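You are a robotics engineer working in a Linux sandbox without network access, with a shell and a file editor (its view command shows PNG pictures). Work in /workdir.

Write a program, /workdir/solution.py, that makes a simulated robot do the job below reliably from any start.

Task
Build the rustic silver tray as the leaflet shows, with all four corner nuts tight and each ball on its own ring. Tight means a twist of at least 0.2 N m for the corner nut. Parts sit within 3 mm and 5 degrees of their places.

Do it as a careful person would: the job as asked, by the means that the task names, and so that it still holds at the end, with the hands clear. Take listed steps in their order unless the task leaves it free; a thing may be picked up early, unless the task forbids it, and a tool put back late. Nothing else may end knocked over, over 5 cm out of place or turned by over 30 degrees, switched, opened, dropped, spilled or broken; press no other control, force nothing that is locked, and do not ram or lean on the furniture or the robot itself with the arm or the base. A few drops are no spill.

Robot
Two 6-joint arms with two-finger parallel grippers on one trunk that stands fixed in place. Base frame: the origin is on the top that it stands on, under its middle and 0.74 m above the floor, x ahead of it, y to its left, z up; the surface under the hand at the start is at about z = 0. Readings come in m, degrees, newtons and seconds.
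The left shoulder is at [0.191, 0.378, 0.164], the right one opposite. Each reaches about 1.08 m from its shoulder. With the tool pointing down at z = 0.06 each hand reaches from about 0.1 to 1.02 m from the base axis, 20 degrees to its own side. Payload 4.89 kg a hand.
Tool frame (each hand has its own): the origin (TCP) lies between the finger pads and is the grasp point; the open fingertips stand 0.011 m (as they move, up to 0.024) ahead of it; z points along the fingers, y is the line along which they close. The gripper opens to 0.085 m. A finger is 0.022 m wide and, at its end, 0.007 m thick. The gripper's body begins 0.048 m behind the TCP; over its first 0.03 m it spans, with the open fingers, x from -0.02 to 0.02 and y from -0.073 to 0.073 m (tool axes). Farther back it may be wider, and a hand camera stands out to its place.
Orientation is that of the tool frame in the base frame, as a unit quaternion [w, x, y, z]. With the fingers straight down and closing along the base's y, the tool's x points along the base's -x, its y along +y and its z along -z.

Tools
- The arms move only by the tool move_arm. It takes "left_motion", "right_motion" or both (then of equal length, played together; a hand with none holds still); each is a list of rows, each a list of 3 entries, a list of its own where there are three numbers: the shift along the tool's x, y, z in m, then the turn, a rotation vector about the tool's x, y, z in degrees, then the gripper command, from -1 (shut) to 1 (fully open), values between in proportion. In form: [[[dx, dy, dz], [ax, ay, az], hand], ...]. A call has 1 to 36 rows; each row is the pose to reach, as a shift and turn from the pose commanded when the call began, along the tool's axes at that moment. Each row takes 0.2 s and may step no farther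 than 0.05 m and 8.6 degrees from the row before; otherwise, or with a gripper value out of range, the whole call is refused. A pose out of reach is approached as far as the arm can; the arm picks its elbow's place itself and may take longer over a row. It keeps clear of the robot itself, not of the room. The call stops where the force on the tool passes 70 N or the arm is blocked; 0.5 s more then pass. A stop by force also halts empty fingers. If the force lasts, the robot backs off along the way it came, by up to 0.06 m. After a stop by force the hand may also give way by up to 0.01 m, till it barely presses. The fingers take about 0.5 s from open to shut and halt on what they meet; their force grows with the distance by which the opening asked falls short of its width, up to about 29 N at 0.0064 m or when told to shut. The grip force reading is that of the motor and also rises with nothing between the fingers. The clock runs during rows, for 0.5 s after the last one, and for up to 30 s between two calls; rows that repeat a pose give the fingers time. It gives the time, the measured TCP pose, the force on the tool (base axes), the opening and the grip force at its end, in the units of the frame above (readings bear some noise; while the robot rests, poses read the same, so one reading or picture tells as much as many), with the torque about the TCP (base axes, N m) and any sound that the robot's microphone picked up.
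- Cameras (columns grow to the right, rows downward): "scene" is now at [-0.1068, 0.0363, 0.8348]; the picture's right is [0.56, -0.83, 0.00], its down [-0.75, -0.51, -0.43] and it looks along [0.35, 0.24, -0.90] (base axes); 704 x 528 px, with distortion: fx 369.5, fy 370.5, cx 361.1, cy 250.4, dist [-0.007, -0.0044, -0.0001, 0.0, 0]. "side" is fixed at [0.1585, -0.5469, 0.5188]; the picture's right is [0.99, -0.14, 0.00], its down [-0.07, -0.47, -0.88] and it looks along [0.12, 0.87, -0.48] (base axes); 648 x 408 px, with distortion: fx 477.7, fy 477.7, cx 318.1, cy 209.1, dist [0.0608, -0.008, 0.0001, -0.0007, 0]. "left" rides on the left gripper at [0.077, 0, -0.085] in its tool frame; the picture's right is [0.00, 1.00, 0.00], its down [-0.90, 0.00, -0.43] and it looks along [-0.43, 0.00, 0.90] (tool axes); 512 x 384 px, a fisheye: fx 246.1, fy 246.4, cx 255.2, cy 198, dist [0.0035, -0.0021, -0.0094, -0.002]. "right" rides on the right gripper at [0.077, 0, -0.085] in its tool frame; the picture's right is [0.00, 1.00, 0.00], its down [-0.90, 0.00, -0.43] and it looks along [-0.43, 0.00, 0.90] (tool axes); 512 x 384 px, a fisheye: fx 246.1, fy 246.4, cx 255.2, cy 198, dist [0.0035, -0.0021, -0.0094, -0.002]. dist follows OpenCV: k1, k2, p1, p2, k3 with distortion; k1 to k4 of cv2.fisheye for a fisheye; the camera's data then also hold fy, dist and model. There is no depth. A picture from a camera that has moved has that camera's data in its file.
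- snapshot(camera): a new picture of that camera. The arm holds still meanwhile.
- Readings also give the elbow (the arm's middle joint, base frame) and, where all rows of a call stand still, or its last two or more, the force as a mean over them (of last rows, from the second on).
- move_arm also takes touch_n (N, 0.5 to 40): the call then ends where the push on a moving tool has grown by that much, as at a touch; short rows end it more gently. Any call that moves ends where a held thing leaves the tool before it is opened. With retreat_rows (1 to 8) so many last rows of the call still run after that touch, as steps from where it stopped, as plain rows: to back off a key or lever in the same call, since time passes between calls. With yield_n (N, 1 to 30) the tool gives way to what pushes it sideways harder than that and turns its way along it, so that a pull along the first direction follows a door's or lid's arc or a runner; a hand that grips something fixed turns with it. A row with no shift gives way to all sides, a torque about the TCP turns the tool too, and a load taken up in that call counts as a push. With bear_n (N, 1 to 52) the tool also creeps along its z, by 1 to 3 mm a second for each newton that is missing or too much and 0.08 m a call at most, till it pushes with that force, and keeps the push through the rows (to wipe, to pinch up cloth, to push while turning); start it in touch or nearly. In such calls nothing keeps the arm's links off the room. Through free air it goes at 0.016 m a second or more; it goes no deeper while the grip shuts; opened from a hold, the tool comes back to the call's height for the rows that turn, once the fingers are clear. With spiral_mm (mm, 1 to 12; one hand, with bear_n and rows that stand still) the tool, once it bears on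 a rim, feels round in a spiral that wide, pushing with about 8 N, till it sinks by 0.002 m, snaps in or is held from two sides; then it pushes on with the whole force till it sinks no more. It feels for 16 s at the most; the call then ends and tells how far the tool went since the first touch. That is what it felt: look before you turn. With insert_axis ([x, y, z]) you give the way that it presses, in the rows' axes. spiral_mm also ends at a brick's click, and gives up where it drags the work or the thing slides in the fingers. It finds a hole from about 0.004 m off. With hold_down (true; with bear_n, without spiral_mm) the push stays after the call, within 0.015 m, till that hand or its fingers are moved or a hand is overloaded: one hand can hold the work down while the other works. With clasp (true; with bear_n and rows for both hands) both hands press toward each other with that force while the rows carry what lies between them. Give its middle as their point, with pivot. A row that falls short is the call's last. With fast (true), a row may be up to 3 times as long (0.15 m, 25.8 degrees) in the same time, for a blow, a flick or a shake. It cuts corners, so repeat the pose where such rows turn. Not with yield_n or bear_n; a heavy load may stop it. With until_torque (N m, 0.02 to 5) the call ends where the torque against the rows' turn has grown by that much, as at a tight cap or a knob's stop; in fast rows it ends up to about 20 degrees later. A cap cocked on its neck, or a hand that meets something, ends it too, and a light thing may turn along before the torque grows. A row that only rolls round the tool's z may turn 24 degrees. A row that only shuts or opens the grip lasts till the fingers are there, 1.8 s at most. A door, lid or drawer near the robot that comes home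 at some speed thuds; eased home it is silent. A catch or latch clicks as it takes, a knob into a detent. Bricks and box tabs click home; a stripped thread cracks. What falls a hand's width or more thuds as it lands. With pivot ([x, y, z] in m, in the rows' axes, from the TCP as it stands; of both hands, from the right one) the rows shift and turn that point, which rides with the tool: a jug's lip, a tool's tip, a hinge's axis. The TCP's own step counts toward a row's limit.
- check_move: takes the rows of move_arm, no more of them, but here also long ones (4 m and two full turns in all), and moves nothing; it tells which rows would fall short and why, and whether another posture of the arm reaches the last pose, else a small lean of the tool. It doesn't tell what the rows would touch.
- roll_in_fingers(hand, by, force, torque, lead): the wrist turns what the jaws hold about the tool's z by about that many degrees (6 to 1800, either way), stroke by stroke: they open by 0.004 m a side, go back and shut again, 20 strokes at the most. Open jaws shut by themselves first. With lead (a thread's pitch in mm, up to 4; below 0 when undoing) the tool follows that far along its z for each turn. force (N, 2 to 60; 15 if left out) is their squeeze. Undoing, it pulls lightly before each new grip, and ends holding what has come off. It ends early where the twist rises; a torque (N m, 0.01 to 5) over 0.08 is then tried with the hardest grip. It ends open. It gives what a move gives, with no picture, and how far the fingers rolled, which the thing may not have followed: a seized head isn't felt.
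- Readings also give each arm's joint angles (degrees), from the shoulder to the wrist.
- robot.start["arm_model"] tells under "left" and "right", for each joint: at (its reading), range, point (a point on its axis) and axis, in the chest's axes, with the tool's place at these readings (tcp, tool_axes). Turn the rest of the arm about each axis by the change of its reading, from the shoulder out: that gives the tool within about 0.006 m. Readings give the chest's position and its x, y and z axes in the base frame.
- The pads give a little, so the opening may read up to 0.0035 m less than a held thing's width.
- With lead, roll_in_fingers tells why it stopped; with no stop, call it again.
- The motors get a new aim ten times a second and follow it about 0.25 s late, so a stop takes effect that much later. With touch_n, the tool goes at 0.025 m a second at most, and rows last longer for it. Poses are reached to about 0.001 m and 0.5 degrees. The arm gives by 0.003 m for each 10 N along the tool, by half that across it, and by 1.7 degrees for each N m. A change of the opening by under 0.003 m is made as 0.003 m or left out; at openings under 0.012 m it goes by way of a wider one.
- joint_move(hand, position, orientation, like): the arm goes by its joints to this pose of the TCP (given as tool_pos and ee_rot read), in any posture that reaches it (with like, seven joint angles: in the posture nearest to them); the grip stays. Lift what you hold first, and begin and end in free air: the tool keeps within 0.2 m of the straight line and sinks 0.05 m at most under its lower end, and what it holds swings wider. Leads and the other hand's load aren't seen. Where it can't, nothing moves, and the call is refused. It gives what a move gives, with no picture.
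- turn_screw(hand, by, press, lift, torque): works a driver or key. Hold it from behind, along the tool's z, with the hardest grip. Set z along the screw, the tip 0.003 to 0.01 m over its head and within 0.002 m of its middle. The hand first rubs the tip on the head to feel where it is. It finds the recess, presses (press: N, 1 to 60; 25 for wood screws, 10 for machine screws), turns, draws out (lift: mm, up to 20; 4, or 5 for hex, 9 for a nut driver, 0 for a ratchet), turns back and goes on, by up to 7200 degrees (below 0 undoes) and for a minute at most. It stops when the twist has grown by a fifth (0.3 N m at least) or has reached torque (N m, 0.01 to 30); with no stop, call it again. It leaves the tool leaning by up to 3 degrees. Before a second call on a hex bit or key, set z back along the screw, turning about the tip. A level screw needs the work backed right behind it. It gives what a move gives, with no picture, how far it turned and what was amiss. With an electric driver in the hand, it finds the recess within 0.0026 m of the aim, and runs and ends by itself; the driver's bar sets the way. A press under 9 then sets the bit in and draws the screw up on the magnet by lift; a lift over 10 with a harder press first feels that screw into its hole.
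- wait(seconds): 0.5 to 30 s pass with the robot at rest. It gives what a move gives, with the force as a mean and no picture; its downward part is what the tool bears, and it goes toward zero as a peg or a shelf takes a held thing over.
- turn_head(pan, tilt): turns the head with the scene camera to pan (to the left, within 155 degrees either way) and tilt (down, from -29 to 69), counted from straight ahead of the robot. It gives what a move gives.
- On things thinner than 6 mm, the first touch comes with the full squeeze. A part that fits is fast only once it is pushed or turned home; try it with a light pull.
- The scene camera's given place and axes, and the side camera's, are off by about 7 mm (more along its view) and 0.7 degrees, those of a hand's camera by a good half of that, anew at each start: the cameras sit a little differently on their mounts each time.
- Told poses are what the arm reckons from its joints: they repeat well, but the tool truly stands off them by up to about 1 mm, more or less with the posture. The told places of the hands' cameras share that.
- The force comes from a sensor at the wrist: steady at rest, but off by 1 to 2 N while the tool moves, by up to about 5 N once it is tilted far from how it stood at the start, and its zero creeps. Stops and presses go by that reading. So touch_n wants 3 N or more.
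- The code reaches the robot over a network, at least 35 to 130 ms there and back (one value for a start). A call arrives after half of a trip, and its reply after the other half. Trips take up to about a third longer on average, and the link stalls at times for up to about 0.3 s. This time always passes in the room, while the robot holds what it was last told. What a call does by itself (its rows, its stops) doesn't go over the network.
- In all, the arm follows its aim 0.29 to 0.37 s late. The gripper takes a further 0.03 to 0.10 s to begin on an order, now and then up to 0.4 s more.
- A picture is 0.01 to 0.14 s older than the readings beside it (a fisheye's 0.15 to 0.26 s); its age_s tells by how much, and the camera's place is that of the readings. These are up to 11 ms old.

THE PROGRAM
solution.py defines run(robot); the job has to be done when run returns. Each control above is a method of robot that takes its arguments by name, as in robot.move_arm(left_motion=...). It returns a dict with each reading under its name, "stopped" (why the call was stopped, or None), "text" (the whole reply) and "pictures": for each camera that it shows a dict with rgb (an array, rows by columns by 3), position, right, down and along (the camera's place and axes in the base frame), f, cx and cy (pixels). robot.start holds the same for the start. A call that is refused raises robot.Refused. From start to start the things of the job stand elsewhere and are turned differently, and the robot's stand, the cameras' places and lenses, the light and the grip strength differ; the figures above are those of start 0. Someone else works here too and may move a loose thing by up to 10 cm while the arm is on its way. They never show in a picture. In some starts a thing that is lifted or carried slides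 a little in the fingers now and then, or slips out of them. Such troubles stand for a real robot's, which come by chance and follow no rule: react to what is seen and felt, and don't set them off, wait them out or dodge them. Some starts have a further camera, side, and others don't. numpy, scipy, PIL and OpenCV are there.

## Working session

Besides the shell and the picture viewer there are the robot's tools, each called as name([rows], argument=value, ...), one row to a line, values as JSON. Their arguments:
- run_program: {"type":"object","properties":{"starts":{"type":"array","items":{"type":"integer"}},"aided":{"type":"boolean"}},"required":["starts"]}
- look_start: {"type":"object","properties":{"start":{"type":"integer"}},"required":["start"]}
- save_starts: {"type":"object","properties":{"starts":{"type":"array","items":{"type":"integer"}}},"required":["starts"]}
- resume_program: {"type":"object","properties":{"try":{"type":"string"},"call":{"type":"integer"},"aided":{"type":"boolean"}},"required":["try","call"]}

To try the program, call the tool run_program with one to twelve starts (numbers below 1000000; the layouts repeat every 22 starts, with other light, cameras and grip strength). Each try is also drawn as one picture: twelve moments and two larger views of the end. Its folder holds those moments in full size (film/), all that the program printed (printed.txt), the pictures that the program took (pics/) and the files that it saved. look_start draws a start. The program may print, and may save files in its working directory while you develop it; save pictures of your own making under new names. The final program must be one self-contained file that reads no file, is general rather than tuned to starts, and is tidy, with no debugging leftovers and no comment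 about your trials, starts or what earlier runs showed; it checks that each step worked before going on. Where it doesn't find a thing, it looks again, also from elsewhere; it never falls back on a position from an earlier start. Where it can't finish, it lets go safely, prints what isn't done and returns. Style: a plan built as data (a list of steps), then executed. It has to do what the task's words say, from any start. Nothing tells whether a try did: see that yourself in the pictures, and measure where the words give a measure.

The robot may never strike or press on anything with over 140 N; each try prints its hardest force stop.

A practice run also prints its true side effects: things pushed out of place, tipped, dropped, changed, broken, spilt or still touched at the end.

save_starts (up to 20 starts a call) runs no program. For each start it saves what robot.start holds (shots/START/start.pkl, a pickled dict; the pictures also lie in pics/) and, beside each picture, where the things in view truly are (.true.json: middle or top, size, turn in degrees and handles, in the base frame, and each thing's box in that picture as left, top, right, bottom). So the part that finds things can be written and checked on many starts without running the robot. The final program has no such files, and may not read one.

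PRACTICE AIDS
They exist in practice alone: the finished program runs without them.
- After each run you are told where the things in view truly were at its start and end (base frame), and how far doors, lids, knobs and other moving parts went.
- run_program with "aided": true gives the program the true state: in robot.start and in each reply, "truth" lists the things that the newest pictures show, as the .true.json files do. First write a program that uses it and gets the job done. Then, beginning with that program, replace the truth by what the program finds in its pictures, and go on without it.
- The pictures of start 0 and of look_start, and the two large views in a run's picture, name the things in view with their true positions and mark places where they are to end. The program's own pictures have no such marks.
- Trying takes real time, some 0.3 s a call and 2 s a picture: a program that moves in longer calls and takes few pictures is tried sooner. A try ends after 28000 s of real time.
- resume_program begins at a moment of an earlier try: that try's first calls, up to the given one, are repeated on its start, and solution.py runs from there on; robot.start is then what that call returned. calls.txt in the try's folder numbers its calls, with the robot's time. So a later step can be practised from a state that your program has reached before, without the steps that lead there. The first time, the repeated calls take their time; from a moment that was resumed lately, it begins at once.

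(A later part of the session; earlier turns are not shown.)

```bash
cd /workdir && cat src/1_parts.py src/2_vision.py
```

```text
"""Builds the rustic silver tray: slats, handles, cap nuts, rings and balls, in the leaflet's order.

Everything is found by fitting the parts' outlines to the pictures of the hand cameras.
Lengths are in metres, angles in degrees, and poses are 4 x 4 matrices in the base frame.
"""
import copy
import functools
import itertools
from dataclasses import dataclass, replace

import cv2
import numpy as np
from scipy import fft, ndimage
from scipy.spatial.transform import Rotation


# ---------------------------------------------------------------- poses

def shift(x=0.0, y=0.0, z=0.0):
    pose = np.eye(4)
    pose[:3, 3] = x, y, z
    return pose


def turn(x=0.0, y=0.0, z=0.0):
    """The pose turned by this rotation vector."""
    pose = np.eye(4)
    pose[:3, :3] = Rotation.from_rotvec([x, y, z], degrees=True).as_matrix()
    return pose


def twist(values):
    return shift(*values[:3]) @ turn(*values[3:])


def untwist(pose):
    return np.r_[pose[:3, 3], Rotation.from_matrix(pose[:3, :3]).as_rotvec(degrees=True)]


def apply(pose, points):
    return np.asarray(points) @ pose[:3, :3].T + pose[:3, 3]


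def unit(vectors):
    return vectors / (np.linalg.norm(vectors, axis=-1, keepdims=True) + 1e-12)


def wrap(angle):
    return (angle + 180) % 360 - 180


def yaw_of(pose):
    return np.degrees(np.arctan2(-pose[0, 1], pose[1, 1]))


def tilt_of(pose):
    return np.degrees(np.arccos(min(1.0, abs(pose[2, 2]))))


def apart(pose, other):
    """The level distance between two poses."""
    return np.linalg.norm(pose[:2, 3] - other[:2, 3])


inverse = np.linalg.inv


# ---------------------------------------------------------------- the parts of the kit

@dataclass(frozen=True)
class Kind:
    """A sort of part. Its frame lies in the middle of its underside, x along its length."""
    name: str
    shape: str
    length: float
    width: float
    height: float
    colour: str


FLOOR = Kind('floor', 'floor', 0.28, 0.18, 0.012, 'pale')
TRAY = Kind('tray', 'tray', 0.28, 0.18, 0.012, 'pale')
PEG = Kind('peg', 'peg', 0.026, 0.026, 0.004, 'brown')
LONG_SLAT = Kind('long slat', 'slat', 0.28, 0.022, 0.012, 'pale')
SHORT_SLAT = Kind('short slat', 'slat', 0.18, 0.022, 0.012, 'brown')
HANDLE = Kind('handle', 'slat', 0.18, 0.022, 0.012, 'brown')
NUT = Kind('cap nut', 'nut', 0.026, 0.026, 0.024, 'silver')
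RING = Kind('ring', 'ring', 0.038, 0.038, 0.015, 'black')
WHITE_BALL = Kind('white ball', 'ball', 0.046, 0.046, 0.046, 'pale')
LARGE_BALL = Kind('large silver ball', 'ball', 0.056, 0.056, 0.056, 'silver')
SMALL_BALL = Kind('small silver ball', 'ball', 0.040, 0.040, 0.040, 'silver')
GOLD_BALL = Kind('gold ball', 'ball', 0.043, 0.043, 0.043, 'gold')

POSTS = [(0.125, 0.075), (-0.125, 0.075), (-0.125, -0.075), (0.125, -0.075)]
PEGS = [(-0.082, 0.012), (-0.027, -0.021), (0.027, 0.021), (0.082, -0.012)]
POST_TOP, POST_SHOULDER, POST_RADIUS = 0.071, 0.06, 0.004
HOLE_INSET, HOLE_RADIUS, RING_BORE = 0.015, 0.0048, 0.0144
BAR_HALF, BAR_HEIGHT, BAR_RADIUS = 0.04, 0.039, 0.005
NUT_PROFILE = [(0.013, 0.0), (0.013, 0.014), (0.0088, 0.0215), (0.0055, 0.024)]
MAT_TOP = 0.008

# Bounds on log brightness, log red/green and log green/blue, each relative to the bench's wood.
COLOURS = {
    'pale': ([-0.25, -0.26, -0.45], [1.0, -0.05, -0.10]),
    'silver': ([-0.35, -0.30, -0.50], [1.0, -0.04, -0.10]),
    'brown': ([-1.3, 0.02, -0.22], [-0.1, 0.30, 0.12]),
    'black': ([-2.5, -0.35, -0.50], [-0.2, -0.03, -0.10]),
    'gold': ([-0.6, -0.12, 0.20], [0.8, 0.25, 1.5]),
    'bench': ([-0.7, -0.06, -0.12], [0.5, 0.06, 0.12]),
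}
# The mix of red, green and blue in which a colour exceeds what usually lies round it.
EXCESS = {'pale': (-0.5, 0, 1), 'silver': (-0.5, 0, 1), 'brown': (1, 0, -1.5), 'gold': (1, 0, -1.5), 'black': (-1, -1, -1)}


@dataclass(eq=False)
class Thing:
    """A part at a pose. Its marks are things fixed to it, posed in its frame, by which it is seen."""
    kind: Kind
    pose: np.ndarray
    score: float = 0.0
    marks: tuple = ()

    def moved(self, change):
        return replace(self, pose=change @ self.pose)


def circle(radius, z, centre=(0.0, 0.0), count=32):
    """Points and tangents of a level circle, clockwise from above."""
    angles = np.linspace(0, 2 * np.pi, count, endpoint=False)
    outward = np.c_[np.cos(angles), np.sin(angles), np.zeros(count)]
    return outward * radius + [*centre, z], np.cross(outward, [0, 0, 1.0])


def box(low, high):
    return np.array(list(itertools.product(*zip(low, high))), float)


BAR_CORNERS = box([-BAR_HALF - BAR_RADIUS, -BAR_RADIUS, HANDLE.height],
                  [BAR_HALF + BAR_RADIUS, BAR_RADIUS, BAR_HEIGHT + BAR_RADIUS])


def lathe(profile):
    return np.vstack([circle(radius, z, count=48)[0] for radius, z in profile])


def holes(kind):
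    return [(side * (kind.length / 2 - HOLE_INSET), 0.0) for side in (1, -1)]


def corners(kind):
    """Points whose convex hull is the body of a part, without a handle's bar or the floor's posts."""
    radius = kind.width / 2
    if kind.shape == 'ball':
        angles = np.linspace(0, np.pi, 9)
        return lathe(zip(radius * np.sin(angles), radius * (1 - np.cos(angles))))
    if kind.shape == 'nut':
        return lathe(NUT_PROFILE)
    if kind.shape in ('ring', 'peg'):
        return lathe([(radius, 0), (radius, kind.height)])
    return box([-kind.length / 2, -radius, 0], [kind.length / 2, radius, kind.height])


def silhouette(points, eye, count):
    """Evenly spread points and tangents on the outline of a convex body, as seen from the eye."""
    along = unit(points.mean(axis=0) - eye)
    across = unit(np.cross(along, np.eye(3)[np.argmin(abs(along))]))
    rays = points - eye
    flat = np.c_[rays @ across, rays @ np.cross(along, across)] / np.maximum(rays @ along, 1e-3)[:, None]
    loop = points[cv2.convexHull(flat.astype(np.float32), returnPoints=False).ravel()]
    sides = np.roll(loop, -1, axis=0) - loop
    ends = np.cumsum(np.linalg.norm(sides, axis=1))
    places = (np.arange(count) + 0.5) * ends[-1] / count
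    index = np.searchsorted(ends, places)
    tangents = unit(sides[index])
    return loop[index] + sides[index] - tangents * (ends[index] - places)[:, None], tangents


def join(curves):
    return tuple(np.vstack(column) for column in zip(*curves))


def edge(curve, colour, keep=slice(None)):
    """A curve, or a piece of it, with the colour that is expected on its inner side."""
    points, tangents = curve[0][keep], curve[1][keep]
    return points, tangents, np.tile(EXCESS[colour], (len(points), 1))


def walls_shown(curve, eye):
    """For each point of a level rim: how wide the wall under it looks, per height of wall."""
    return (np.cross([0, 0, 1.0], curve[1]) * (eye - curve[0])).sum(axis=1) / eye[2]


def outline(kind, eye):
    """The edges that a part shows to an eye in its own frame, in groups."""
    radius, top = kind.width / 2, kind.height
    if kind.shape == 'tray':
        return []
    if kind.shape == 'ball':
        sight = eye - [0, 0, radius]
        share = radius / max(np.linalg.norm(sight), 1.1 * radius)
        facing = Rotation.align_vectors([sight], [[0, 0, 1]])[0]
        points, tangents = circle(radius * np.sqrt(1 - share ** 2), radius * share, count=48)
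        return [edge((facing.apply(points) + [0, 0, radius], facing.apply(tangents)), kind.colour)]
    rim = silhouette(corners(kind), eye, max(40, round(kind.length * 500)))
    if kind.shape == 'nut':
        return [join([edge(rim, kind.colour), edge(circle(*NUT_PROFILE[2]), kind.colour)])]
    if kind.shape == 'ring':
        outer, foot = circle(radius, top), circle(RING_BORE, 0.0)
        wall = walls_shown(outer, eye)
        lower = rim[0][:, 2] < top - 1e-6
        return [join([edge(circle(RING_BORE, top), 'black'), edge(outer, 'pale', wall > 0.12),
                      edge(outer, 'black', wall < 0.12), edge(rim, 'black', lower), edge(foot, 'pale', wall < -0.2)])]
    if kind.shape == 'floor':
        return [edge(rim, kind.colour, rim[0][:, 2] > top - 1e-6)]
    if kind.shape == 'peg':
        return [edge(rim, kind.colour)]
    face = silhouette(corners(kind)[1::2], eye, len(rim[0]))
    walled = walls_shown(face, eye) > 0.15
    groups = [join([edge(face, kind.colour, ~walled), edge(face, 'pale', walled)]),
              join(edge(circle(HOLE_RADIUS, top, hole, 24), 'black') for hole in holes(kind))]
    if kind is HANDLE:
        middle = np.linspace([-0.028, 0, BAR_HEIGHT], [0.028, 0, BAR_HEIGHT], 10)
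        aside = unit(np.cross(eye - middle[0], [1.0, 0, 0])) * BAR_RADIUS
        groups.append(join(edge((middle + side * aside, np.tile([side, 0.0, 0], (10, 1))), 'silver') for side in (1, -1)))
    return groups


def edges_of(thing, eye):
    """The outline of a thing together with that of its marks, in its own frame."""
    return outline(thing.kind, eye) + [
        (apply(mark.pose, points), tangents @ mark.pose[:3, :3].T, excess)
        for mark in thing.marks for points, tangents, excess in outline(mark.kind, apply(inverse(mark.pose), eye))]


def patches(kind):
    """Groups of points at which a part shows a colour, each with that colour."""
    top = kind.height
    if kind.shape in ('floor', 'tray'):
        return [(circle(0.052, top)[0], kind.colour)]
    if kind.shape == 'slat':
        half = np.linspace([0.05 if kind is HANDLE else 0.0, 0, top], [kind.length / 2 - 0.024, 0, top], 12)
        bar = np.linspace([-0.028, 0, BAR_HEIGHT], [0.028, 0, BAR_HEIGHT], 10)
        return [(half, kind.colour), (half * [-1, 1, 1], kind.colour)] + [(bar, 'silver')] * (kind is HANDLE)
    if kind.shape == 'ring':
        return [(circle((kind.width / 2 + RING_BORE) / 2, top)[0], kind.colour)]
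    level = 0.9 * top if kind.shape == 'nut' else 0.5 * top
    return [(lathe([(share * kind.width, level) for share in (0.08, 0.16, 0.24)]), kind.colour)]


# ---------------------------------------------------------------- the gripper's shape

def finger_reach(gap):
    """How far the fingertips stand ahead of the TCP at this opening."""
    return np.sqrt(0.05715 ** 2 - (gap / 2 - 0.005) ** 2) - 0.0321


def gripper_boxes(gap):
    """Boxes in the tool frame that cover the pads, the fingers, the knuckles and the palm."""
    tip, inner = finger_reach(gap), gap / 2
    halves = [([-0.011, inner, tip - 0.014], [0.011, inner + 0.007, tip]),
              ([-0.011, inner, tip - 0.04], [0.011, inner + 0.0125, tip - 0.014]),
              ([-0.016, inner, -0.048], [0.016, inner + 0.031, tip - 0.04]),
              ([-0.02, 0.0, -0.09], [0.02, 0.052 + inner / 2, -0.048])]
    return [box(low, high) * [1, side, 1] for low, high in halves for side in (1, -1)]


# ---------------------------------------------------------------- seeing

def sample(image, pixels):
    """The image's values at these (column, row) places."""
    places = pixels.reshape(len(pixels), -1, 2).astype(np.float32)
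    values = cv2.remap(image, places, None, cv2.INTER_LINEAR)
    return values.reshape(pixels.shape[:-1] + image.shape[2:])


def colour_size(change):
    """The size of changes in red, green and blue; hue counts for more than brightness."""
    light = change.mean(axis=-1, keepdims=True)
    return np.linalg.norm(light + 2.5 * (change - light), axis=-1) / np.sqrt(3)


def is_colour(tones, colour):
    low, high = COLOURS[colour]
    return ((tones > low) & (tones < high)).all(axis=-1)


class View:
    """One picture of a hand camera. The mount is that camera's correction, shared by its views."""

    def __init__(self, picture, tool, gap, mount):
        self.lens, self.tool, self.mount = picture, tool, mount
        axes = np.array([picture['right'], picture['down'], picture['along']], float).T
        self.told = shift(*picture['position'])
        self.told[:3, :3] = Rotation.from_matrix(axes).as_matrix()
        rgb = picture['rgb'].astype(np.float32) + 4
        rows, columns = np.indices(rgb.shape[:2])
        lit = np.hypot(columns - picture['cx'], rows - picture['cy']) < 1.05 * picture['f']
        self.clear = cv2.erode(lit.astype(np.uint8), np.ones((5, 5), np.uint8), borderValue=0)
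        for points in gripper_boxes(gap):
            self.hide(apply(tool, points))
        logs = np.log(cv2.GaussianBlur(rgb, (0, 0), 0.8))
        seen = logs[self.clear > 0]
        warmth = seen[:, 0] - seen[:, 2]
        wooden = (warmth > np.percentile(warmth, 92) - 0.15) & (seen[:, 1] > np.percentile(seen[:, 1], 35))
        wood = np.median(seen[wooden] if wooden.any() else seen, axis=0)
        self.image = rgb / np.exp(wood)
        red, green, blue = np.moveaxis(logs - wood, 2, 0)
        self.tones = np.dstack([(red + green + blue) / 3, red - green, green - blue])

    def camera(self):
        return self.told @ twist(self.mount)

    def project(self, points, camera=None):
        x, y, z = np.moveaxis(apply(inverse(self.camera() if camera is None else camera), points), -1, 0)
        aside = np.hypot(x, y) + 1e-12
        angle = np.minimum(np.arctan2(aside, z), 1.4)
        scale = angle * np.polyval([*self.lens['dist'][::-1], 1], angle ** 2) / aside
        return np.stack([self.lens['f'] * x * scale + self.lens['cx'], self.lens['fy'] * y * scale + self.lens['cy']], -1)

    def hide(self, points):
        """Marks the convex body with these corners as standing in the way."""
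        rim = self.project(silhouette(points, self.camera()[:3, 3], 120)[0])
        polygon = [np.round(rim).astype(np.int32)]
        cv2.fillPoly(self.clear, polygon, 0)
        cv2.polylines(self.clear, polygon, True, 0, 7)

    def without(self, things):
        """This view, with the places of these things left out."""
        view = copy.copy(self)
        view.clear = self.clear.copy()
        for thing in things:
            view.hide(apply(thing.pose, corners(thing.kind)))
            if thing.kind is HANDLE:
                view.hide(apply(thing.pose, BAR_CORNERS))
        return view

    def shows(self, pixels):
        return sample(self.clear, pixels) > 0

    def edges(self, pose, curve, window):
        """Looks across each point of a posed curve for the likeliest edge within so many pixels."""
        points, tangents, excess = curve
        pixels = self.project(apply(pose, points))
        along = unit(self.project(apply(pose, points + tangents * 1e-4)) - pixels)
        inward = along[:, ::-1] * [-1, 1]
        steps = np.arange(-window - 1, window + 1.01, 0.25)
        line = pixels[:, None] + steps[:, None] * inward[:, None]
        before, level, after = (sample(self.image, line + k * along[:, None]) for k in (-1, 0, 1))
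        profile, steps = (before + level + after) / 3, steps[4:-4]
        change = profile[:, 8:] - profile[:, :-8]
        slope, drift = colour_size(change), colour_size((after - before)[:, 4:-4])
        belief = np.where((change * excess[:, None]).sum(axis=2) > 0, 1.0, 0.3) * slope ** 2 / (slope ** 2 + 3 * drift ** 2 + 1e-9)
        best = (np.arange(len(points)), np.argmax(slope * belief * np.exp(-0.5 * (steps / window) ** 2), axis=1))
        crest = np.maximum(slope - 0.6 * slope[best][:, None], 0) * (abs(steps - steps[best[1], None]) < 1.3)
        offsets = crest @ steps / (crest.sum(axis=1) + 1e-9)
        contrast = slope[best] / (profile[:, 4:-4].mean(axis=2)[best] + 0.1)
        strength = np.clip((contrast - 0.03) / 0.09, 0, 1) * belief[best]
        return pixels + offsets[:, None] * inward, inward, offsets, strength, self.shows(pixels)

    def outline(self, thing):
        """The thing's groups of edges, in its own frame, as they face this camera."""
        return edges_of(thing, apply(inverse(thing.pose), self.camera()[:3, 3]))

    def match(self, thing):
        """How well the thing's edges are found where they are in view, from 0 to 1."""
        groups, shares = self.outline(thing), []
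        for curve in groups:
            if len(curve[0]):
                _, _, offsets, strength, shown = self.edges(thing.pose, curve, 2)
                if shown.mean() > 0.3:
                    shares.append(np.mean((strength * np.exp(-(offsets / 1.8) ** 2))[shown]))
        return (np.mean(shares) + min(shares)) / 2 if len(shares) >= min(2, len(groups)) else 0.0

    def tones_at(self, points):
        pixels = self.project(points)
        return sample(self.tones, pixels)[self.shows(pixels)]

    def has_colours(self, thing):
        for points, colour in patches(thing.kind):
            tones = self.tones_at(apply(thing.pose, points))
            if len(tones) < 3 or not is_colour(np.median(tones, axis=0), colour):
                return False
        return True

    def rate(self, thing):
        """How surely the picture shows the whole thing at its pose, from 0 to 1."""
        shown = self.shows(self.project(apply(thing.pose, join(self.outline(thing))[0]))).mean()
        return self.has_colours(thing) * self.match(thing) * min(1.0, shown / 0.75)

    def stands_out(self, thing):
        """Whether a round thing differs from its surroundings, unlike a print or a glint."""
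        around = self.tones_at(apply(thing.pose, circle(thing.kind.width / 2 + 0.008, thing.kind.height / 2)[0]))
        return len(around) > 8 and is_colour(around, 'pale').mean() < 0.3


def fit(thing, views, spread, windows=(6, 4, 2, 2), mount_spread=(0,) * 6):
    """Returns the thing moved till its outline lies on the edges in the views.

    The spread tells how far its pose may be off, along and about its own axes.
    With a mount_spread, the mount of the one camera that took the views is corrected as well.
    """
    start, first_mount = thing.pose, views[0].mount.copy()
    scale = np.r_[spread, mount_spread]
    values, free = np.zeros(12), np.flatnonzero(scale)
    for window in windows:
        found = []
        for view in views:
            curve = join(view.outline(thing))
            pixels, normals, _, strength, shown = view.edges(thing.pose, curve, window)
            found.append((curve[0], pixels, normals, strength * shown))

        def misses(trial):
            pose, remount = start @ twist(trial[:6] * scale[:6]), (trial - values)[6:] * scale[6:]
            seen = [view.project(apply(pose, edges[0]), view.told @ twist(view.mount + remount))
                    for view, edges in zip(views, found)]
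            return np.concatenate([((place - edges[1]) * edges[2]).sum(axis=1) for place, edges in zip(seen, found)])

        miss = misses(values)
        slopes = np.stack([(misses(values + 1e-3 * np.eye(12)[k]) - miss) / 1e-3 for k in free], axis=1)
        trust, step = np.concatenate([edges[3] for edges in found]), np.zeros(len(free))
        for width in window * np.array([1.0, 0.5, 0.3, 0.2, 0.2]):
            weights = trust / (1 + ((miss + slopes @ step) / width) ** 2) / (0.6 * window) ** 2
            step = -np.linalg.solve(slopes.T * weights @ slopes + np.eye(len(free)),
                                    slopes.T @ (weights * miss) + values[free])
        values[free] += step
        views[0].mount[:] = first_mount + values[6:] * scale[6:]
        thing = replace(thing, pose=start @ twist(values[:6] * scale[:6]))
    return replace(thing, score=np.mean([view.match(thing) for view in views]))


def best_fit(thing, changes, views, spread):
    """The best of the fits that begin at these changes of the thing's pose; the first is favoured."""
    fits = [fit(replace(thing, pose=thing.pose @ change), views, spread) for change in changes]
    return max(fits, key=lambda found: found.score + 0.03 * (found is fits[0]))


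def lying_spread(kind):
    """How far a first guess at a lying part's pose may be off."""
    if kind.shape in ('floor', 'tray'):
        return [0.01, 0.01, 0.001, 0, 0, 4]
    return [0.01, 0.01, 0.003, 0, 2, 4] if kind.shape == 'slat' else [0.01, 0.01, 0.003, 0, 0, 0]


def guesses(view, thing, radius):
    """Level poses within the radius of the thing's, where edges run as its own do seen from above."""
    kind = thing.kind
    cell = 0.002 if kind.length > 0.1 else 0.001
    size = fft.next_fast_len(int((2 * radius + kind.length + 0.02) / cell))
    points, tangents, _ = join(edges_of(thing, np.array([0, 0, 9.0])))
    across = (np.arange(size) - size // 2) * cell
    x, y, z = thing.pose[:3, 3]
    ground = np.stack(np.broadcast_arrays(across[:, None] + x, across + y, z + np.median(points[:, 2])), axis=-1)
    pixels = view.project(ground)
    top = cv2.GaussianBlur(sample(view.tones, pixels) * np.float32([1, 2.5, 2.5]), (0, 0), 0.001 / cell)
    slopes = [cv2.Sobel(top, cv2.CV_32F, *order) * (0.001 / 8 / cell) for order in ((0, 1), (1, 0))]
    field = ((slopes[0] + 1j * slopes[1]) ** 2).sum(axis=2).astype(np.complex64)
    field *= view.shows(pixels) / (abs(field) + 0.015 ** 2)
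    blur = np.exp(-2 * (np.pi * 0.001 * fft.fftfreq(size, cell)) ** 2).astype(np.float32)
    spectrum = fft.fft2(field) * blur[:, None] * blur
    best, yaws = np.zeros((size, size), np.float32), np.zeros((size, size))
    for yaw in yaw_of(thing.pose) + (np.arange(-90, 90, 2) if kind.length > kind.width else np.zeros(1)):
        cells = np.round(apply(turn(z=yaw), points)[:, :2] / cell).astype(int) % size
        runs = apply(turn(z=yaw), tangents)
        stencil = np.zeros((size, size), np.complex64)
        np.add.at(stencil, tuple(cells.T), -(runs[:, 0] + 1j * runs[:, 1]) ** 2 / len(points))
        match = fft.ifft2(spectrum * fft.fft2(stencil).conj()).real
        yaws[match > best] = yaw
        best = np.maximum(best, match)
    best *= np.hypot(across[:, None], across) < radius
    peaks = np.argwhere((best > 0.15) & (best == cv2.dilate(best, np.ones((9, 9), np.uint8))))
    peaks = sorted(map(tuple, peaks), key=lambda peak: -best[peak])[:40]
    return [shift(*ground[peak][:2], z) @ turn(z=yaws[peak]) for peak in peaks]


def overlap(thing, other):
    """Whether two things claim the same spot."""
    for first, second in ((thing, other), (other, thing)):
        x, y, _ = apply(inverse(first.pose), second.pose[:3, 3])
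        if abs(x) < first.kind.length / 2 and abs(y) < first.kind.width / 2:
            return True
    return False


def distinct(things):
    """The things, best first, less those that only explain a better one's spot."""
    kept = []
    for thing in sorted(things, key=lambda thing: -thing.score - 0.3 * (thing.kind is HANDLE)):
        if not any(overlap(thing, other) for other in kept):
            kept.append(thing)
    return kept


def sure(thing):
    return thing.score > {'nut': 0.36, 'ring': 0.5}.get(thing.kind.shape, 0.55)


def detect(view, thing, radius):
    """All that the view shows of the thing's kind within the radius of its pose."""
    found = []
    for pose in guesses(view, thing, radius):
        guess = replace(thing, pose=pose)
        if view.has_colours(guess):
            guess = fit(guess, [view], lying_spread(thing.kind))
            if thing.kind.length > thing.kind.width or view.stands_out(guess):
                found.append(replace(guess, score=view.rate(guess)))
    return distinct(filter(sure, found))
```

```bash
cd /workdir && cat src/3_arm.py src/4_grips.py src/5_bench.py
```

```text
# ---------------------------------------------------------------- the arms

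SIDES = {'left': 1, 'right': -1}
DOWN = turn(y=180)
SHOULDER_HEIGHT, UPPER_ARM, FOREARM, ARM_LENGTH = 0.164, 0.425, 0.392, 0.8165
WRIST_ASIDE, WRIST_AHEAD, HAND_LENGTH = 0.134, 0.1, 0.242
SHOULDER_SWEEP = 0.19
CAMERA_PLACE = [0.077, 0.0, -0.085]
FULL_GAP = 0.085
STILL_ROWS = 3


class Trouble(Exception):
    """A step did not go as planned; the message says how."""


class Arm:
    """One arm with its gripper and camera. The readings are shared between the two arms."""

    def __init__(self, robot, hand, readings):
        self.robot, self.hand, self.readings = robot, hand, readings
        self.side = SIDES[hand]
        self.base = np.array(robot.start['arm_model'][hand]['point'][0][:2])
        self.mount = np.zeros(6)
        self.opening = FULL_GAP
        self.held = None

    @property
    def tool(self):
        w, x, y, z = self.readings[self.hand + '_ee_rot']
        pose = shift(*self.readings[self.hand + '_tool_pos'])
        pose[:3, :3] = Rotation.from_quat([x, y, z, w]).as_matrix()
        return pose

    @property
    def gap(self):
        return self.readings[self.hand + '_finger_gap']

    @property
    def force(self):
        return np.array(self.readings[self.hand + '_wrist_force'])

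    def heading(self, point):
        """The direction of the arm's plane when the wrist stands over this point."""
        x, y = point[:2] - self.base
        return np.degrees(np.arctan2(y, x) + self.side * np.arcsin(min(1.0, WRIST_ASIDE / np.hypot(x, y))))

    def posture(self, tool):
        """For a tool pose: the heading, how far out and up from the shoulder the forearm ends, and the wrist's roll."""
        wrist = tool[:3, 3] - HAND_LENGTH * tool[:3, 2]
        heading = self.heading(wrist)
        ahead, aside = turn(z=heading)[:3, :2].T
        link = unit(np.cross(tool[:3, 2], aside))
        end = wrist - WRIST_AHEAD * link - [*self.base, SHOULDER_HEIGHT]
        roll = np.degrees(np.arctan2(-link @ tool[:3, 1], -link @ tool[:3, 0]))
        return heading, end @ ahead, end[2], roll

    def leeway(self, tool):
        """How far a pose is from the limits of reach and roll, the own shoulder, the mast and the other arm."""
        heading, out, up, roll = self.posture(tool)
        span = np.hypot(out, up)
        rise = np.arctan2(up, out) + np.arccos(np.clip((UPPER_ARM ** 2 + span ** 2 - FOREARM ** 2) / (2 * UPPER_ARM * span), -1, 1))
        elbow = self.base + turn(z=heading)[:2, :2] @ [UPPER_ARM * np.cos(rise), -self.side * WRIST_ASIDE]
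        flange, tip, camera = apply(tool, [[0, 0, -0.172], [0, 0, 0], CAMERA_PLACE])[:, :2]
        nearest = np.interp(tool[2, 3], [0.035, 0.085], [0.247, 0.226]) + 0.0005 * tilt_of(tool)
        other_base = self.base * [1, -1]
        return min(ARM_LENGTH - span,
                   (171 - abs(roll)) / 1000,
                   np.linalg.norm(flange - self.base) - nearest,
                   np.linalg.norm(elbow) - 0.072,
                   min(np.linalg.norm(tip - other_base), np.linalg.norm(flange - other_base)) - 0.145,
                   np.linalg.norm(camera - other_base) - 0.1)

    def raised(self, tool, height):
        """The pose moved straight up or down to the height, or as high as the arm reaches."""
        _, out, up, _ = self.posture(tool)
        room = np.sqrt(max((ARM_LENGTH - 0.002) ** 2 - out ** 2, 0.0)) - up
        return shift(z=min(height - tool[2, 3], room)) @ tool

    def play(self, path, openings=None, **options):
        """Moves through these poses, one row each. Returns why it stopped, or None."""
        start = self.tool
        openings = [self.opening] * len(path) if openings is None else openings
        for first in range(0, len(path), 36):
            steps = [untwist(inverse(start) @ pose) for pose in path[first:first + 36]]
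            rows = [[step[:3].tolist(), step[3:].tolist(), 2 * opening / FULL_GAP - 1]
                    for step, opening in zip(steps, openings[first:])]
            self.readings.update(self.robot.move_arm(**{self.hand + '_motion': rows}, **options))
            start, self.opening = path[first + len(rows) - 1], openings[first + len(rows) - 1]
            if self.readings['stopped']:
                break
        return self.readings['stopped']

    def follow(self, path):
        """Moves through free air and comes to rest."""
        stopped = self.play(path + [path[-1]] * STILL_ROWS)
        miss = untwist(inverse(self.tool) @ path[-1])
        if stopped or np.linalg.norm(miss[:3]) > 0.02 or np.linalg.norm(miss[3:]) > 4:
            raise Trouble(f'the {self.hand} arm did not get to {path[-1][:3, 3].round(3)}: {stopped or "it fell short"}')

    def go(self, goal):
        self.follow(line(self.tool, goal))

    def travel(self, goal, height=0.2):
        """Rises, swings round the arm's base without going farther ahead than the ends, and comes down."""
        ends = [self.raised(pose, max(height, pose[2, 3])) for pose in (self.tool, goal)]
        ahead = max(ends[0][0, 3], ends[1][0, 3], self.base[0] + 0.33) - self.base[0]

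        def polar(pose):
            x, y = pose[:2, 3] - self.base
            lean = untwist(inverse(turn(z=yaw_of(pose)) @ DOWN) @ pose)[3:]
            roll = self.posture(pose)[3]
            return np.r_[np.arctan2(y, x), np.hypot(x, y), max(height, pose[2, 3]),
                         roll + wrap(yaw_of(pose) - self.heading(pose[:3, 3]) - roll), lean]

        first, last = polar(ends[0]), polar(ends[1])

        def between(share):
            bearing, radius, z, roll, *lean = first + (last - first) * share
            wide = min(0.33, min(first[1], last[1]) + 0.2 * abs(last[0] - first[0]) + 0.001 * abs(last[3] - first[3]))
            radius += max(0.0, wide - radius) * min(1.0, 4 * share, 4 - 4 * share)
            radius = min(radius, ahead / max(np.cos(bearing), 1e-3))
            point = self.base + radius * np.array([np.cos(bearing), np.sin(bearing)])
            return self.raised(shift(*point, z) @ turn(z=roll + self.heading(point)) @ DOWN @ turn(*lean), z)

        swing = [between(share) for share in np.linspace(0, 1, 121)]
        self.follow(thin(line(self.tool, swing[0], 0.01) + swing + line(swing[-1], goal, 0.01), self.tool))

    def settle(self, goal, within, points=((0, 0, 0),)):
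        """Brings these points of the tool closely to where the goal has them, coming in from a little above."""
        for _ in range(4):
            if np.linalg.norm((apply(self.tool, points) - apply(goal, points)) * [1, 1, 0.3], axis=1).max() < within:
                break
            detour = shift(z=0.006) @ goal
            self.follow(line(self.tool, detour) + [detour, goal])

    def lower(self, goal, touch=4.0):
        """Moves slowly to the pose, but stops at a touch. Returns whether it touched."""
        return bool(self.play(line(self.tool, goal, 0.004) + [goal], touch_n=touch))

    def bear(self, path, force):
        """Follows the path while it presses straight down with this force."""
        self.play(path, bear_n=force, insert_axis=(-self.tool[2, :3]).tolist())

    def set_opening(self, opening):
        self.play([self.tool] * 3, [opening] * 3)

    def park(self):
        """Turns the arm to the back, so that its shoulder leaves the bench to the other arm."""
        point = self.base + 0.48 * turn(z=150 * self.side)[:2, 0]
        goal = shift(*point, 0.3) @ turn(z=self.heading(point)) @ DOWN
        if apart(self.tool, goal) > 0.03:
            self.travel(goal, 0.3)

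    def look(self):
        picture = self.robot.snapshot(camera=self.hand)['pictures'][self.hand]
        return View(picture, self.tool, self.gap, self.mount)


def line(start, goal, stride=0.04):
    """The poses of a straight move, in steps that one row may take."""
    change = untwist(inverse(start) @ goal)
    count = int(max(np.linalg.norm(change[:3]) / stride, np.linalg.norm(change[3:]) / 8)) + 1
    return [start @ twist(change * k / count) for k in range(1, count + 1)]


def thin(path, start):
    """The fewest of a path's closely spaced poses that rows can follow."""
    kept = [start]
    for pose, following in zip(path, path[1:]):
        step = untwist(inverse(kept[-1]) @ following)
        if np.linalg.norm(step[:3]) > 0.045 or np.linalg.norm(step[3:]) > 8:
            kept += line(kept[-1], pose, 0.046)
    return kept[1:] + line(kept[-1], path[-1], 0.046)


# ---------------------------------------------------------------- choosing a grip

def blocks(thing):
    """Rounded boxes (pose, half sizes, rounding) that cover a thing."""
    kind = thing.kind
    middle = thing.pose @ shift(z=kind.height / 2)
    if kind.length == kind.width:
        return [(middle, [0, 0, 0], kind.width / 2)]
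    found = [(middle, [kind.length / 2, kind.width / 2, kind.height / 2], 0.0)]
    if kind is HANDLE:
        found.append((thing.pose @ shift(z=BAR_HEIGHT - 0.012), [BAR_HALF, 0, 0.012], BAR_RADIUS))
    if kind.shape in ('floor', 'tray'):
        found = [(thing.pose @ shift(*post), [0, 0, POST_TOP - POST_RADIUS], POST_RADIUS) for post in POSTS]
    return found


class Obstacles:
    def __init__(self, things, extra=()):
        poses, halves, roundings = zip(*[block for thing in things for block in blocks(thing)], *extra)
        self.frames, self.halves, self.roundings = inverse(poses), np.array(halves), np.array(roundings)

    def distance(self, points):
        """The least distance of the points from the obstacles; below zero one is inside."""
        local = points @ self.frames[:, :3, :3].transpose(0, 2, 1) + self.frames[:, None, :3, 3]
        beyond = abs(local) - self.halves[:, None]
        distances = np.linalg.norm(np.maximum(beyond, 0), axis=2) + np.minimum(beyond.max(axis=2), 0)
        return (distances - self.roundings[:, None]).min()


@functools.lru_cache
def hand_points(gap):
    """Points all over the gripper and its camera, in the tool frame."""
    solids = gripper_boxes(gap) + [box([0.06, -0.02, -0.11], [0.095, 0.02, -0.07])]
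    return np.vstack([np.vstack([solid, (solid[:4] + solid[4:]) / 2, (solid[::2] + solid[1::2]) / 2]) for solid in solids])


def grips(kind):
    """Ways to hold a part: (cost, the tool's pose in the part's frame). The camera faces the part's +x."""
    offsets = [0.0]
    if kind.shape == 'slat':
        offsets = [0.04, 0.03, 0.055] if kind is LONG_SLAT else [0.0, -0.015, 0.015]
    middle = kind.height / 2 if kind.shape == 'ball' else 0.007
    lowest = middle - 0.012 if kind.shape == 'ball' else 0.003
    for offset, lean in itertools.product(offsets, (0, 12, -12, 24, -24)):
        depth = (middle - lowest - 0.011 * abs(np.sin(np.radians(lean)))) / np.cos(np.radians(lean))
        if not (lean and kind is NUT):
            yield (0.08 * abs(lean) + 15 * abs(offset - offsets[0]),
                   shift(offset, 0, middle) @ turn(x=180) @ turn(y=lean) @ shift(z=depth - finger_reach(kind.width)))


def spins(kind):
    """The turns about its upright axis under which a part looks the same."""
    return [turn(z=angle) for angle in range(0, 360, 180 if kind.shape == 'slat' else 15)]


def strain(arm, tool, gap, obstacles):
    """The cost of coming straight down to a pose with the fingers this wide; infinite if it can't be done."""
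    leeway = min(arm.leeway(tool), arm.leeway(shift(z=max(0.03, 0.115 - tool[2, 3])) @ tool))
    room = obstacles.distance(apply(tool, hand_points(gap))) if leeway > 0 else -1.0
    if room < -0.002:
        return np.inf
    return 400 * max(0.0, 0.007 - room) + 10 * max(0.0, 0.03 - room) + 100 * max(0.0, 0.012 - leeway)


def opening_to_take(kind):
    return kind.width + 0.014


def opening_to_leave(kind):
    return kind.width + 0.008


def holding_frame(thing):
    """The frame in which a lying part is gripped. The jaws follow half of a slat's roll and undo the rest."""
    roll = np.degrees(np.arcsin(thing.pose[2, 1]))
    middle = shift(z=thing.kind.height / 2)
    return thing.pose @ middle @ turn(x=-roll / 2) @ inverse(middle)


@dataclass
class Route:
    """How one arm takes a thing and sets it down: the spins at both ends and the grip between."""
    cost: float
    arm: Arm
    thing: Thing
    grip: np.ndarray
    take_spin: np.ndarray
    leave_spin: np.ndarray

    def taking(self):
        """The tool's pose at the pick, with the open fingers clear of the bench."""
        tool = holding_frame(self.thing) @ self.take_spin @ self.grip
        lowest = apply(tool, hand_points(opening_to_take(self.thing.kind)))[:, 2].min()
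        return shift(z=max(0.0, 0.002 - lowest)) @ tool


def best_route(arms, thing, goal, at_pick, at_goal, drawback=lambda arm, tool: 0.0):
    """The cheapest way for one arm to bring a thing to the goal, or None."""
    kind, frame, routes = thing.kind, holding_frame(thing), []
    for arm, (cost, grip) in itertools.product(arms, grips(kind)):
        if routes and cost > min(route.cost for route in routes):
            continue
        picks = [(strain(arm, frame @ spin @ grip, opening_to_take(kind), at_pick)
                  + 0.002 * abs(yaw_of(frame @ spin @ grip)), spin) for spin in spins(kind)]
        pick = min(picks, key=lambda option: option[0])
        if pick[0] < np.inf:
            place = min(((strain(arm, goal @ spin @ grip, opening_to_leave(kind), at_goal) + drawback(arm, goal @ spin @ grip), spin)
                         for spin in spins(kind)), key=lambda option: option[0])
            reach = np.linalg.norm(goal[:2, 3] - arm.base)
            routes.append(Route(cost + pick[0] + place[0] + 2 * reach, arm, thing, grip, pick[1], place[1]))
    return min((route for route in routes if route.cost < np.inf), key=lambda route: route.cost, default=None)


# ---------------------------------------------------------------- what is on the bench

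KIT = {LONG_SLAT: 4, SHORT_SLAT: 2, HANDLE: 2, NUT: 4, RING: 4,
       WHITE_BALL: 1, LARGE_BALL: 1, SMALL_BALL: 1, GOLD_BALL: 1}
BARE_PEGS = tuple(Thing(PEG, shift(*peg, FLOOR.height)) for peg in PEGS)
MAP_CELL, MAP_CORNER = 0.004, np.array([0.0, -1.0])
HOVER_HEIGHT = 0.15


class Bench:
    """Finds the tray and the loose parts, and keeps track of them."""

    def __init__(self, robot):
        readings = dict(robot.start)
        self.arms = [Arm(robot, hand, readings) for hand in SIDES]
        self.tray = None
        self.mounted = []
        self.loose = []
        self.overviews = []
        self.back = None
        self.origin = None

    def use(self, arm):
        for other in self.arms:
            if other is not arm:
                other.park()
        return arm

    def built(self):
        """The parts on the tray, in the base frame."""
        return [thing.moved(self.tray.pose) for thing in self.mounted]

    def mount(self, thing):
        """Notes a part as built in. The tray is then seen by the topmost thing on each peg."""
        self.mounted.append(thing.moved(inverse(self.tray.pose)))
        marks = [max((other for other in [peg, *self.mounted] if apart(other.pose, peg.pose) < 0.01),
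                     key=lambda other: other.pose[2, 3]) for peg in BARE_PEGS]
        self.tray = replace(self.tray, kind=TRAY, marks=tuple(marks))

    def obstacles(self, but=None, signs=False):
        """All known things but one, the leaflet, and if asked the signs behind the mats."""
        extra = [(shift(self.back + 0.025) @ turn(y=31) @ shift(0.05, 0, 0.15), [0.05, 2, 0.16], 0.0)]
        if signs:
            extra.append((shift(self.back + 0.01), [0.01, 2, 0.04], 0.0))
        return Obstacles([self.tray, *self.built(), *(thing for thing in self.loose if thing is not but)], extra)

    def overview(self, arm, x, y, height):
        self.use(arm).opening = FULL_GAP
        arm.travel(arm.raised(shift(x, y) @ DOWN, height), height)
        return arm.look()

    def note(self, view, kinds, middle, radius):
        """Adds the loose parts of these kinds that a view shows to the known ones, and returns them."""
        view = view.without(self.built()) if self.mounted else view
        seen = distinct(thing for kind in kinds for thing in detect(view, Thing(kind, shift(*middle, MAT_TOP)), radius)
                        if self.back is None or thing.pose[0, 3] < self.back + 0.1)
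        older = [thing for thing in self.loose if not any(thing.kind is new.kind and overlap(thing, new) for new in seen)]
        self.loose = distinct(older + seen)
        return seen

    def survey(self):
        """Looks along the bench from its middle outward, and calibrates both hand cameras on the floor."""
        self.overviews, floors = [], []
        for arm in self.arms:
            for aside in (0.1, 0.3, 0.5, 0.7):
                view = self.overview(arm, 0.335, aside * arm.side, 0.3)
                self.overviews.append(view)
                floors += detect(view, Thing(FLOOR, shift(*view.tool[:2, 3]), marks=BARE_PEGS), 0.2)
        if not floors:
            raise Trouble('the floor is not in sight')
        self.tray = distinct(floors)[0]
        for arm in sorted(self.arms, key=lambda arm: -np.linalg.norm(arm.base - self.tray.pose[:2, 3])):
            self.calibrate(arm)
        seen = []
        for view in self.overviews:
            seen += self.note(view, KIT, view.tool[:2, 3], 0.23)
        ends = [abs(thing.pose[0, 0]) * LONG_SLAT.length / 2 + thing.pose[0, 3] for thing in seen if thing.kind is LONG_SLAT]
        if not ends:
            raise Trouble('no long slat is in sight')
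        self.back = np.median(ends) + 0.012
        seen = distinct(thing for thing in seen if thing.pose[0, 3] < self.back + 0.01)
        self.loose = [thing for kind, count in KIT.items() for thing in [t for t in seen if t.kind is kind][:count]]

    def views_of_tray(self, arm):
        """Tool poses from which an arm sees the whole tray, from three sides."""
        out = self.tray.pose[:2, 3] - arm.base
        point = arm.base + unit(out) * np.clip(np.linalg.norm(out), 0.3, 0.76)
        bearing = np.degrees(np.arctan2(out[1], out[0]))
        return [shift(*point, z) @ turn(z=bearing + yaw) @ DOWN for yaw, z in ((0, 0.2), (-100, 0.16), (100, 0.16))]

    def calibrate(self, arm):
        """Finds how a hand's camera really sits: where the floor is the same in views from all sides."""
        views = []
        for pose in self.views_of_tray(arm):
            self.use(arm).travel(pose, 0.16)
            views.append(arm.look())
        seen = detect(views[0], self.tray, 0.15)
        if not seen:
            raise Trouble('the floor is no longer where it was')
        floor = fit(seen[0], views, [0.01, 0.01, 0, 0, 0, 3], (10, 6, 4, 2, 2), [0.003] * 3 + [0.3] * 3)
        floor = fit(replace(floor, pose=shift(z=-floor.pose[2, 3]) @ floor.pose), views, [0.01, 0.01, 0, 0, 0, 3],
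                    (4, 2, 2), [0.003] * 3 + [0.3] * 3)
        if min(view.match(floor) for view in views) < 0.7:
            arm.mount[:] = 0
            raise Trouble(f'the {arm.hand} camera\'s views of the floor disagree')
        self.tray = floor

    def track(self, views, held=()):
        """Updates the tray's pose from views of it, the newest last. Returns whether they show it."""
        spread = lying_spread(TRAY)

        def refined(tray, views):
            walls = [thing.moved(tray.pose) for thing in self.mounted if thing.kind.shape in ('slat', 'nut')]
            return fit(tray, [view.without(walls) for view in views], spread)

        tray = refined(self.tray, views)
        if tray.score < 0.7:
            tries = [refined(guess, views[-1:]) for guess in detect(views[-1], self.tray, 0.15)[:3]]
            tray = max([tray, *tries], key=lambda found: found.score)
        if sure(tray):
            self.tray = tray
        return sure(tray)

    def find_tray(self, arm):
        """Looks at the tray from above, from more sides if need be. Returns the view that shows it."""
        for pose in self.views_of_tray(arm):
            self.use(arm).travel(pose, 0.3 if arm.held else 0.2)
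            view = arm.look().without([arm.held.moved(arm.tool)] if arm.held else [])
            if self.track([view]):
                return view
        raise Trouble('the tray is not in sight')

    def look_round(self, arm, lost):
        """Looks for a part round where it was last known to be, from one side and then from another."""
        out = lost.pose[:2, 3] - arm.base
        point = arm.base + unit(out) * np.clip(np.linalg.norm(out), 0.3, 0.74)
        for yaw in (0, 90):
            self.use(arm).opening = FULL_GAP
            arm.travel(arm.raised(shift(*point) @ turn(z=arm.heading(point) + yaw) @ DOWN, 0.24))
            known = list(self.loose)
            seen = self.note(arm.look(), look_alikes(lost.kind), lost.pose[:2, 3], 0.16)
            if any(thing.kind is lost.kind and not any(overlap(thing, other) for other in known) for thing in seen):
                return

    def search(self, kind):
        """Returns the known loose parts of a kind; without any, it looks over the whole bench for one."""
        rounds = [(0.335, 0.3, 0.2), (0.26, 0.22, 0.15), (0.41, 0.22, 0.15)]
        for x, height, spacing in rounds:
            for arm in sorted(self.arms, key=lambda arm: -arm.tool[0, 3]):
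                for y in np.arange(0.05, 0.8, spacing) * arm.side:
                    if not any(thing.kind is kind for thing in self.loose) and arm.leeway(shift(x, y, height) @ DOWN) > 0:
                        self.note(self.overview(arm, x, y, height), look_alikes(kind), (x, y), 0.9 * height)
        known = [thing for thing in self.loose if thing.kind is kind]
        if not known:
            raise Trouble(f'no loose {kind.name} is in sight')
        return known

    def free_map(self):
        """For each cell of the bench, its distance from anything that is neither bare bench nor the tray."""
        cells = np.moveaxis(np.indices((160, 500)), 0, -1) * MAP_CELL + MAP_CORNER
        ground = np.dstack([cells, np.full(cells.shape[:2], MAT_TOP / 2)])
        free = (abs(apply(inverse(self.tray.pose), ground)[..., :2]) < [FLOOR.length / 2 + 0.006, FLOOR.width / 2 + 0.006]).all(axis=2)
        for view in self.overviews:
            pixels = view.project(ground)
            near = abs(ground[..., 1] - view.tool[1, 3]) < 0.22
            free |= near & view.shows(pixels) & is_colour(sample(view.tones, pixels), 'bench')
        free = cv2.morphologyEx(free.astype(np.uint8), cv2.MORPH_CLOSE, np.ones((4, 4), np.uint8))
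        return cv2.distanceTransform(free, cv2.DIST_L2, 5) * MAP_CELL


def look_alikes(kind):
    """The kind, with those that might be taken for it."""
    return [other for other in KIT if other.colour == kind.colour or other.shape == kind.shape == 'ball']


def margin(free_map, kind, poses):
    """How much free bench there is round a part at each of these poses."""
    grid = [(x * kind.length / 2, y * kind.width / 2, 0, 1) for x in np.linspace(-1, 1, 15) for y in np.linspace(-1, 1, 9)]
    x, y = np.moveaxis((poses[..., :2, :] @ np.transpose(grid) - MAP_CORNER[:, None]) / MAP_CELL, -2, 0)
    return ndimage.map_coordinates(free_map, [x, y], order=1).min(axis=-1)
```

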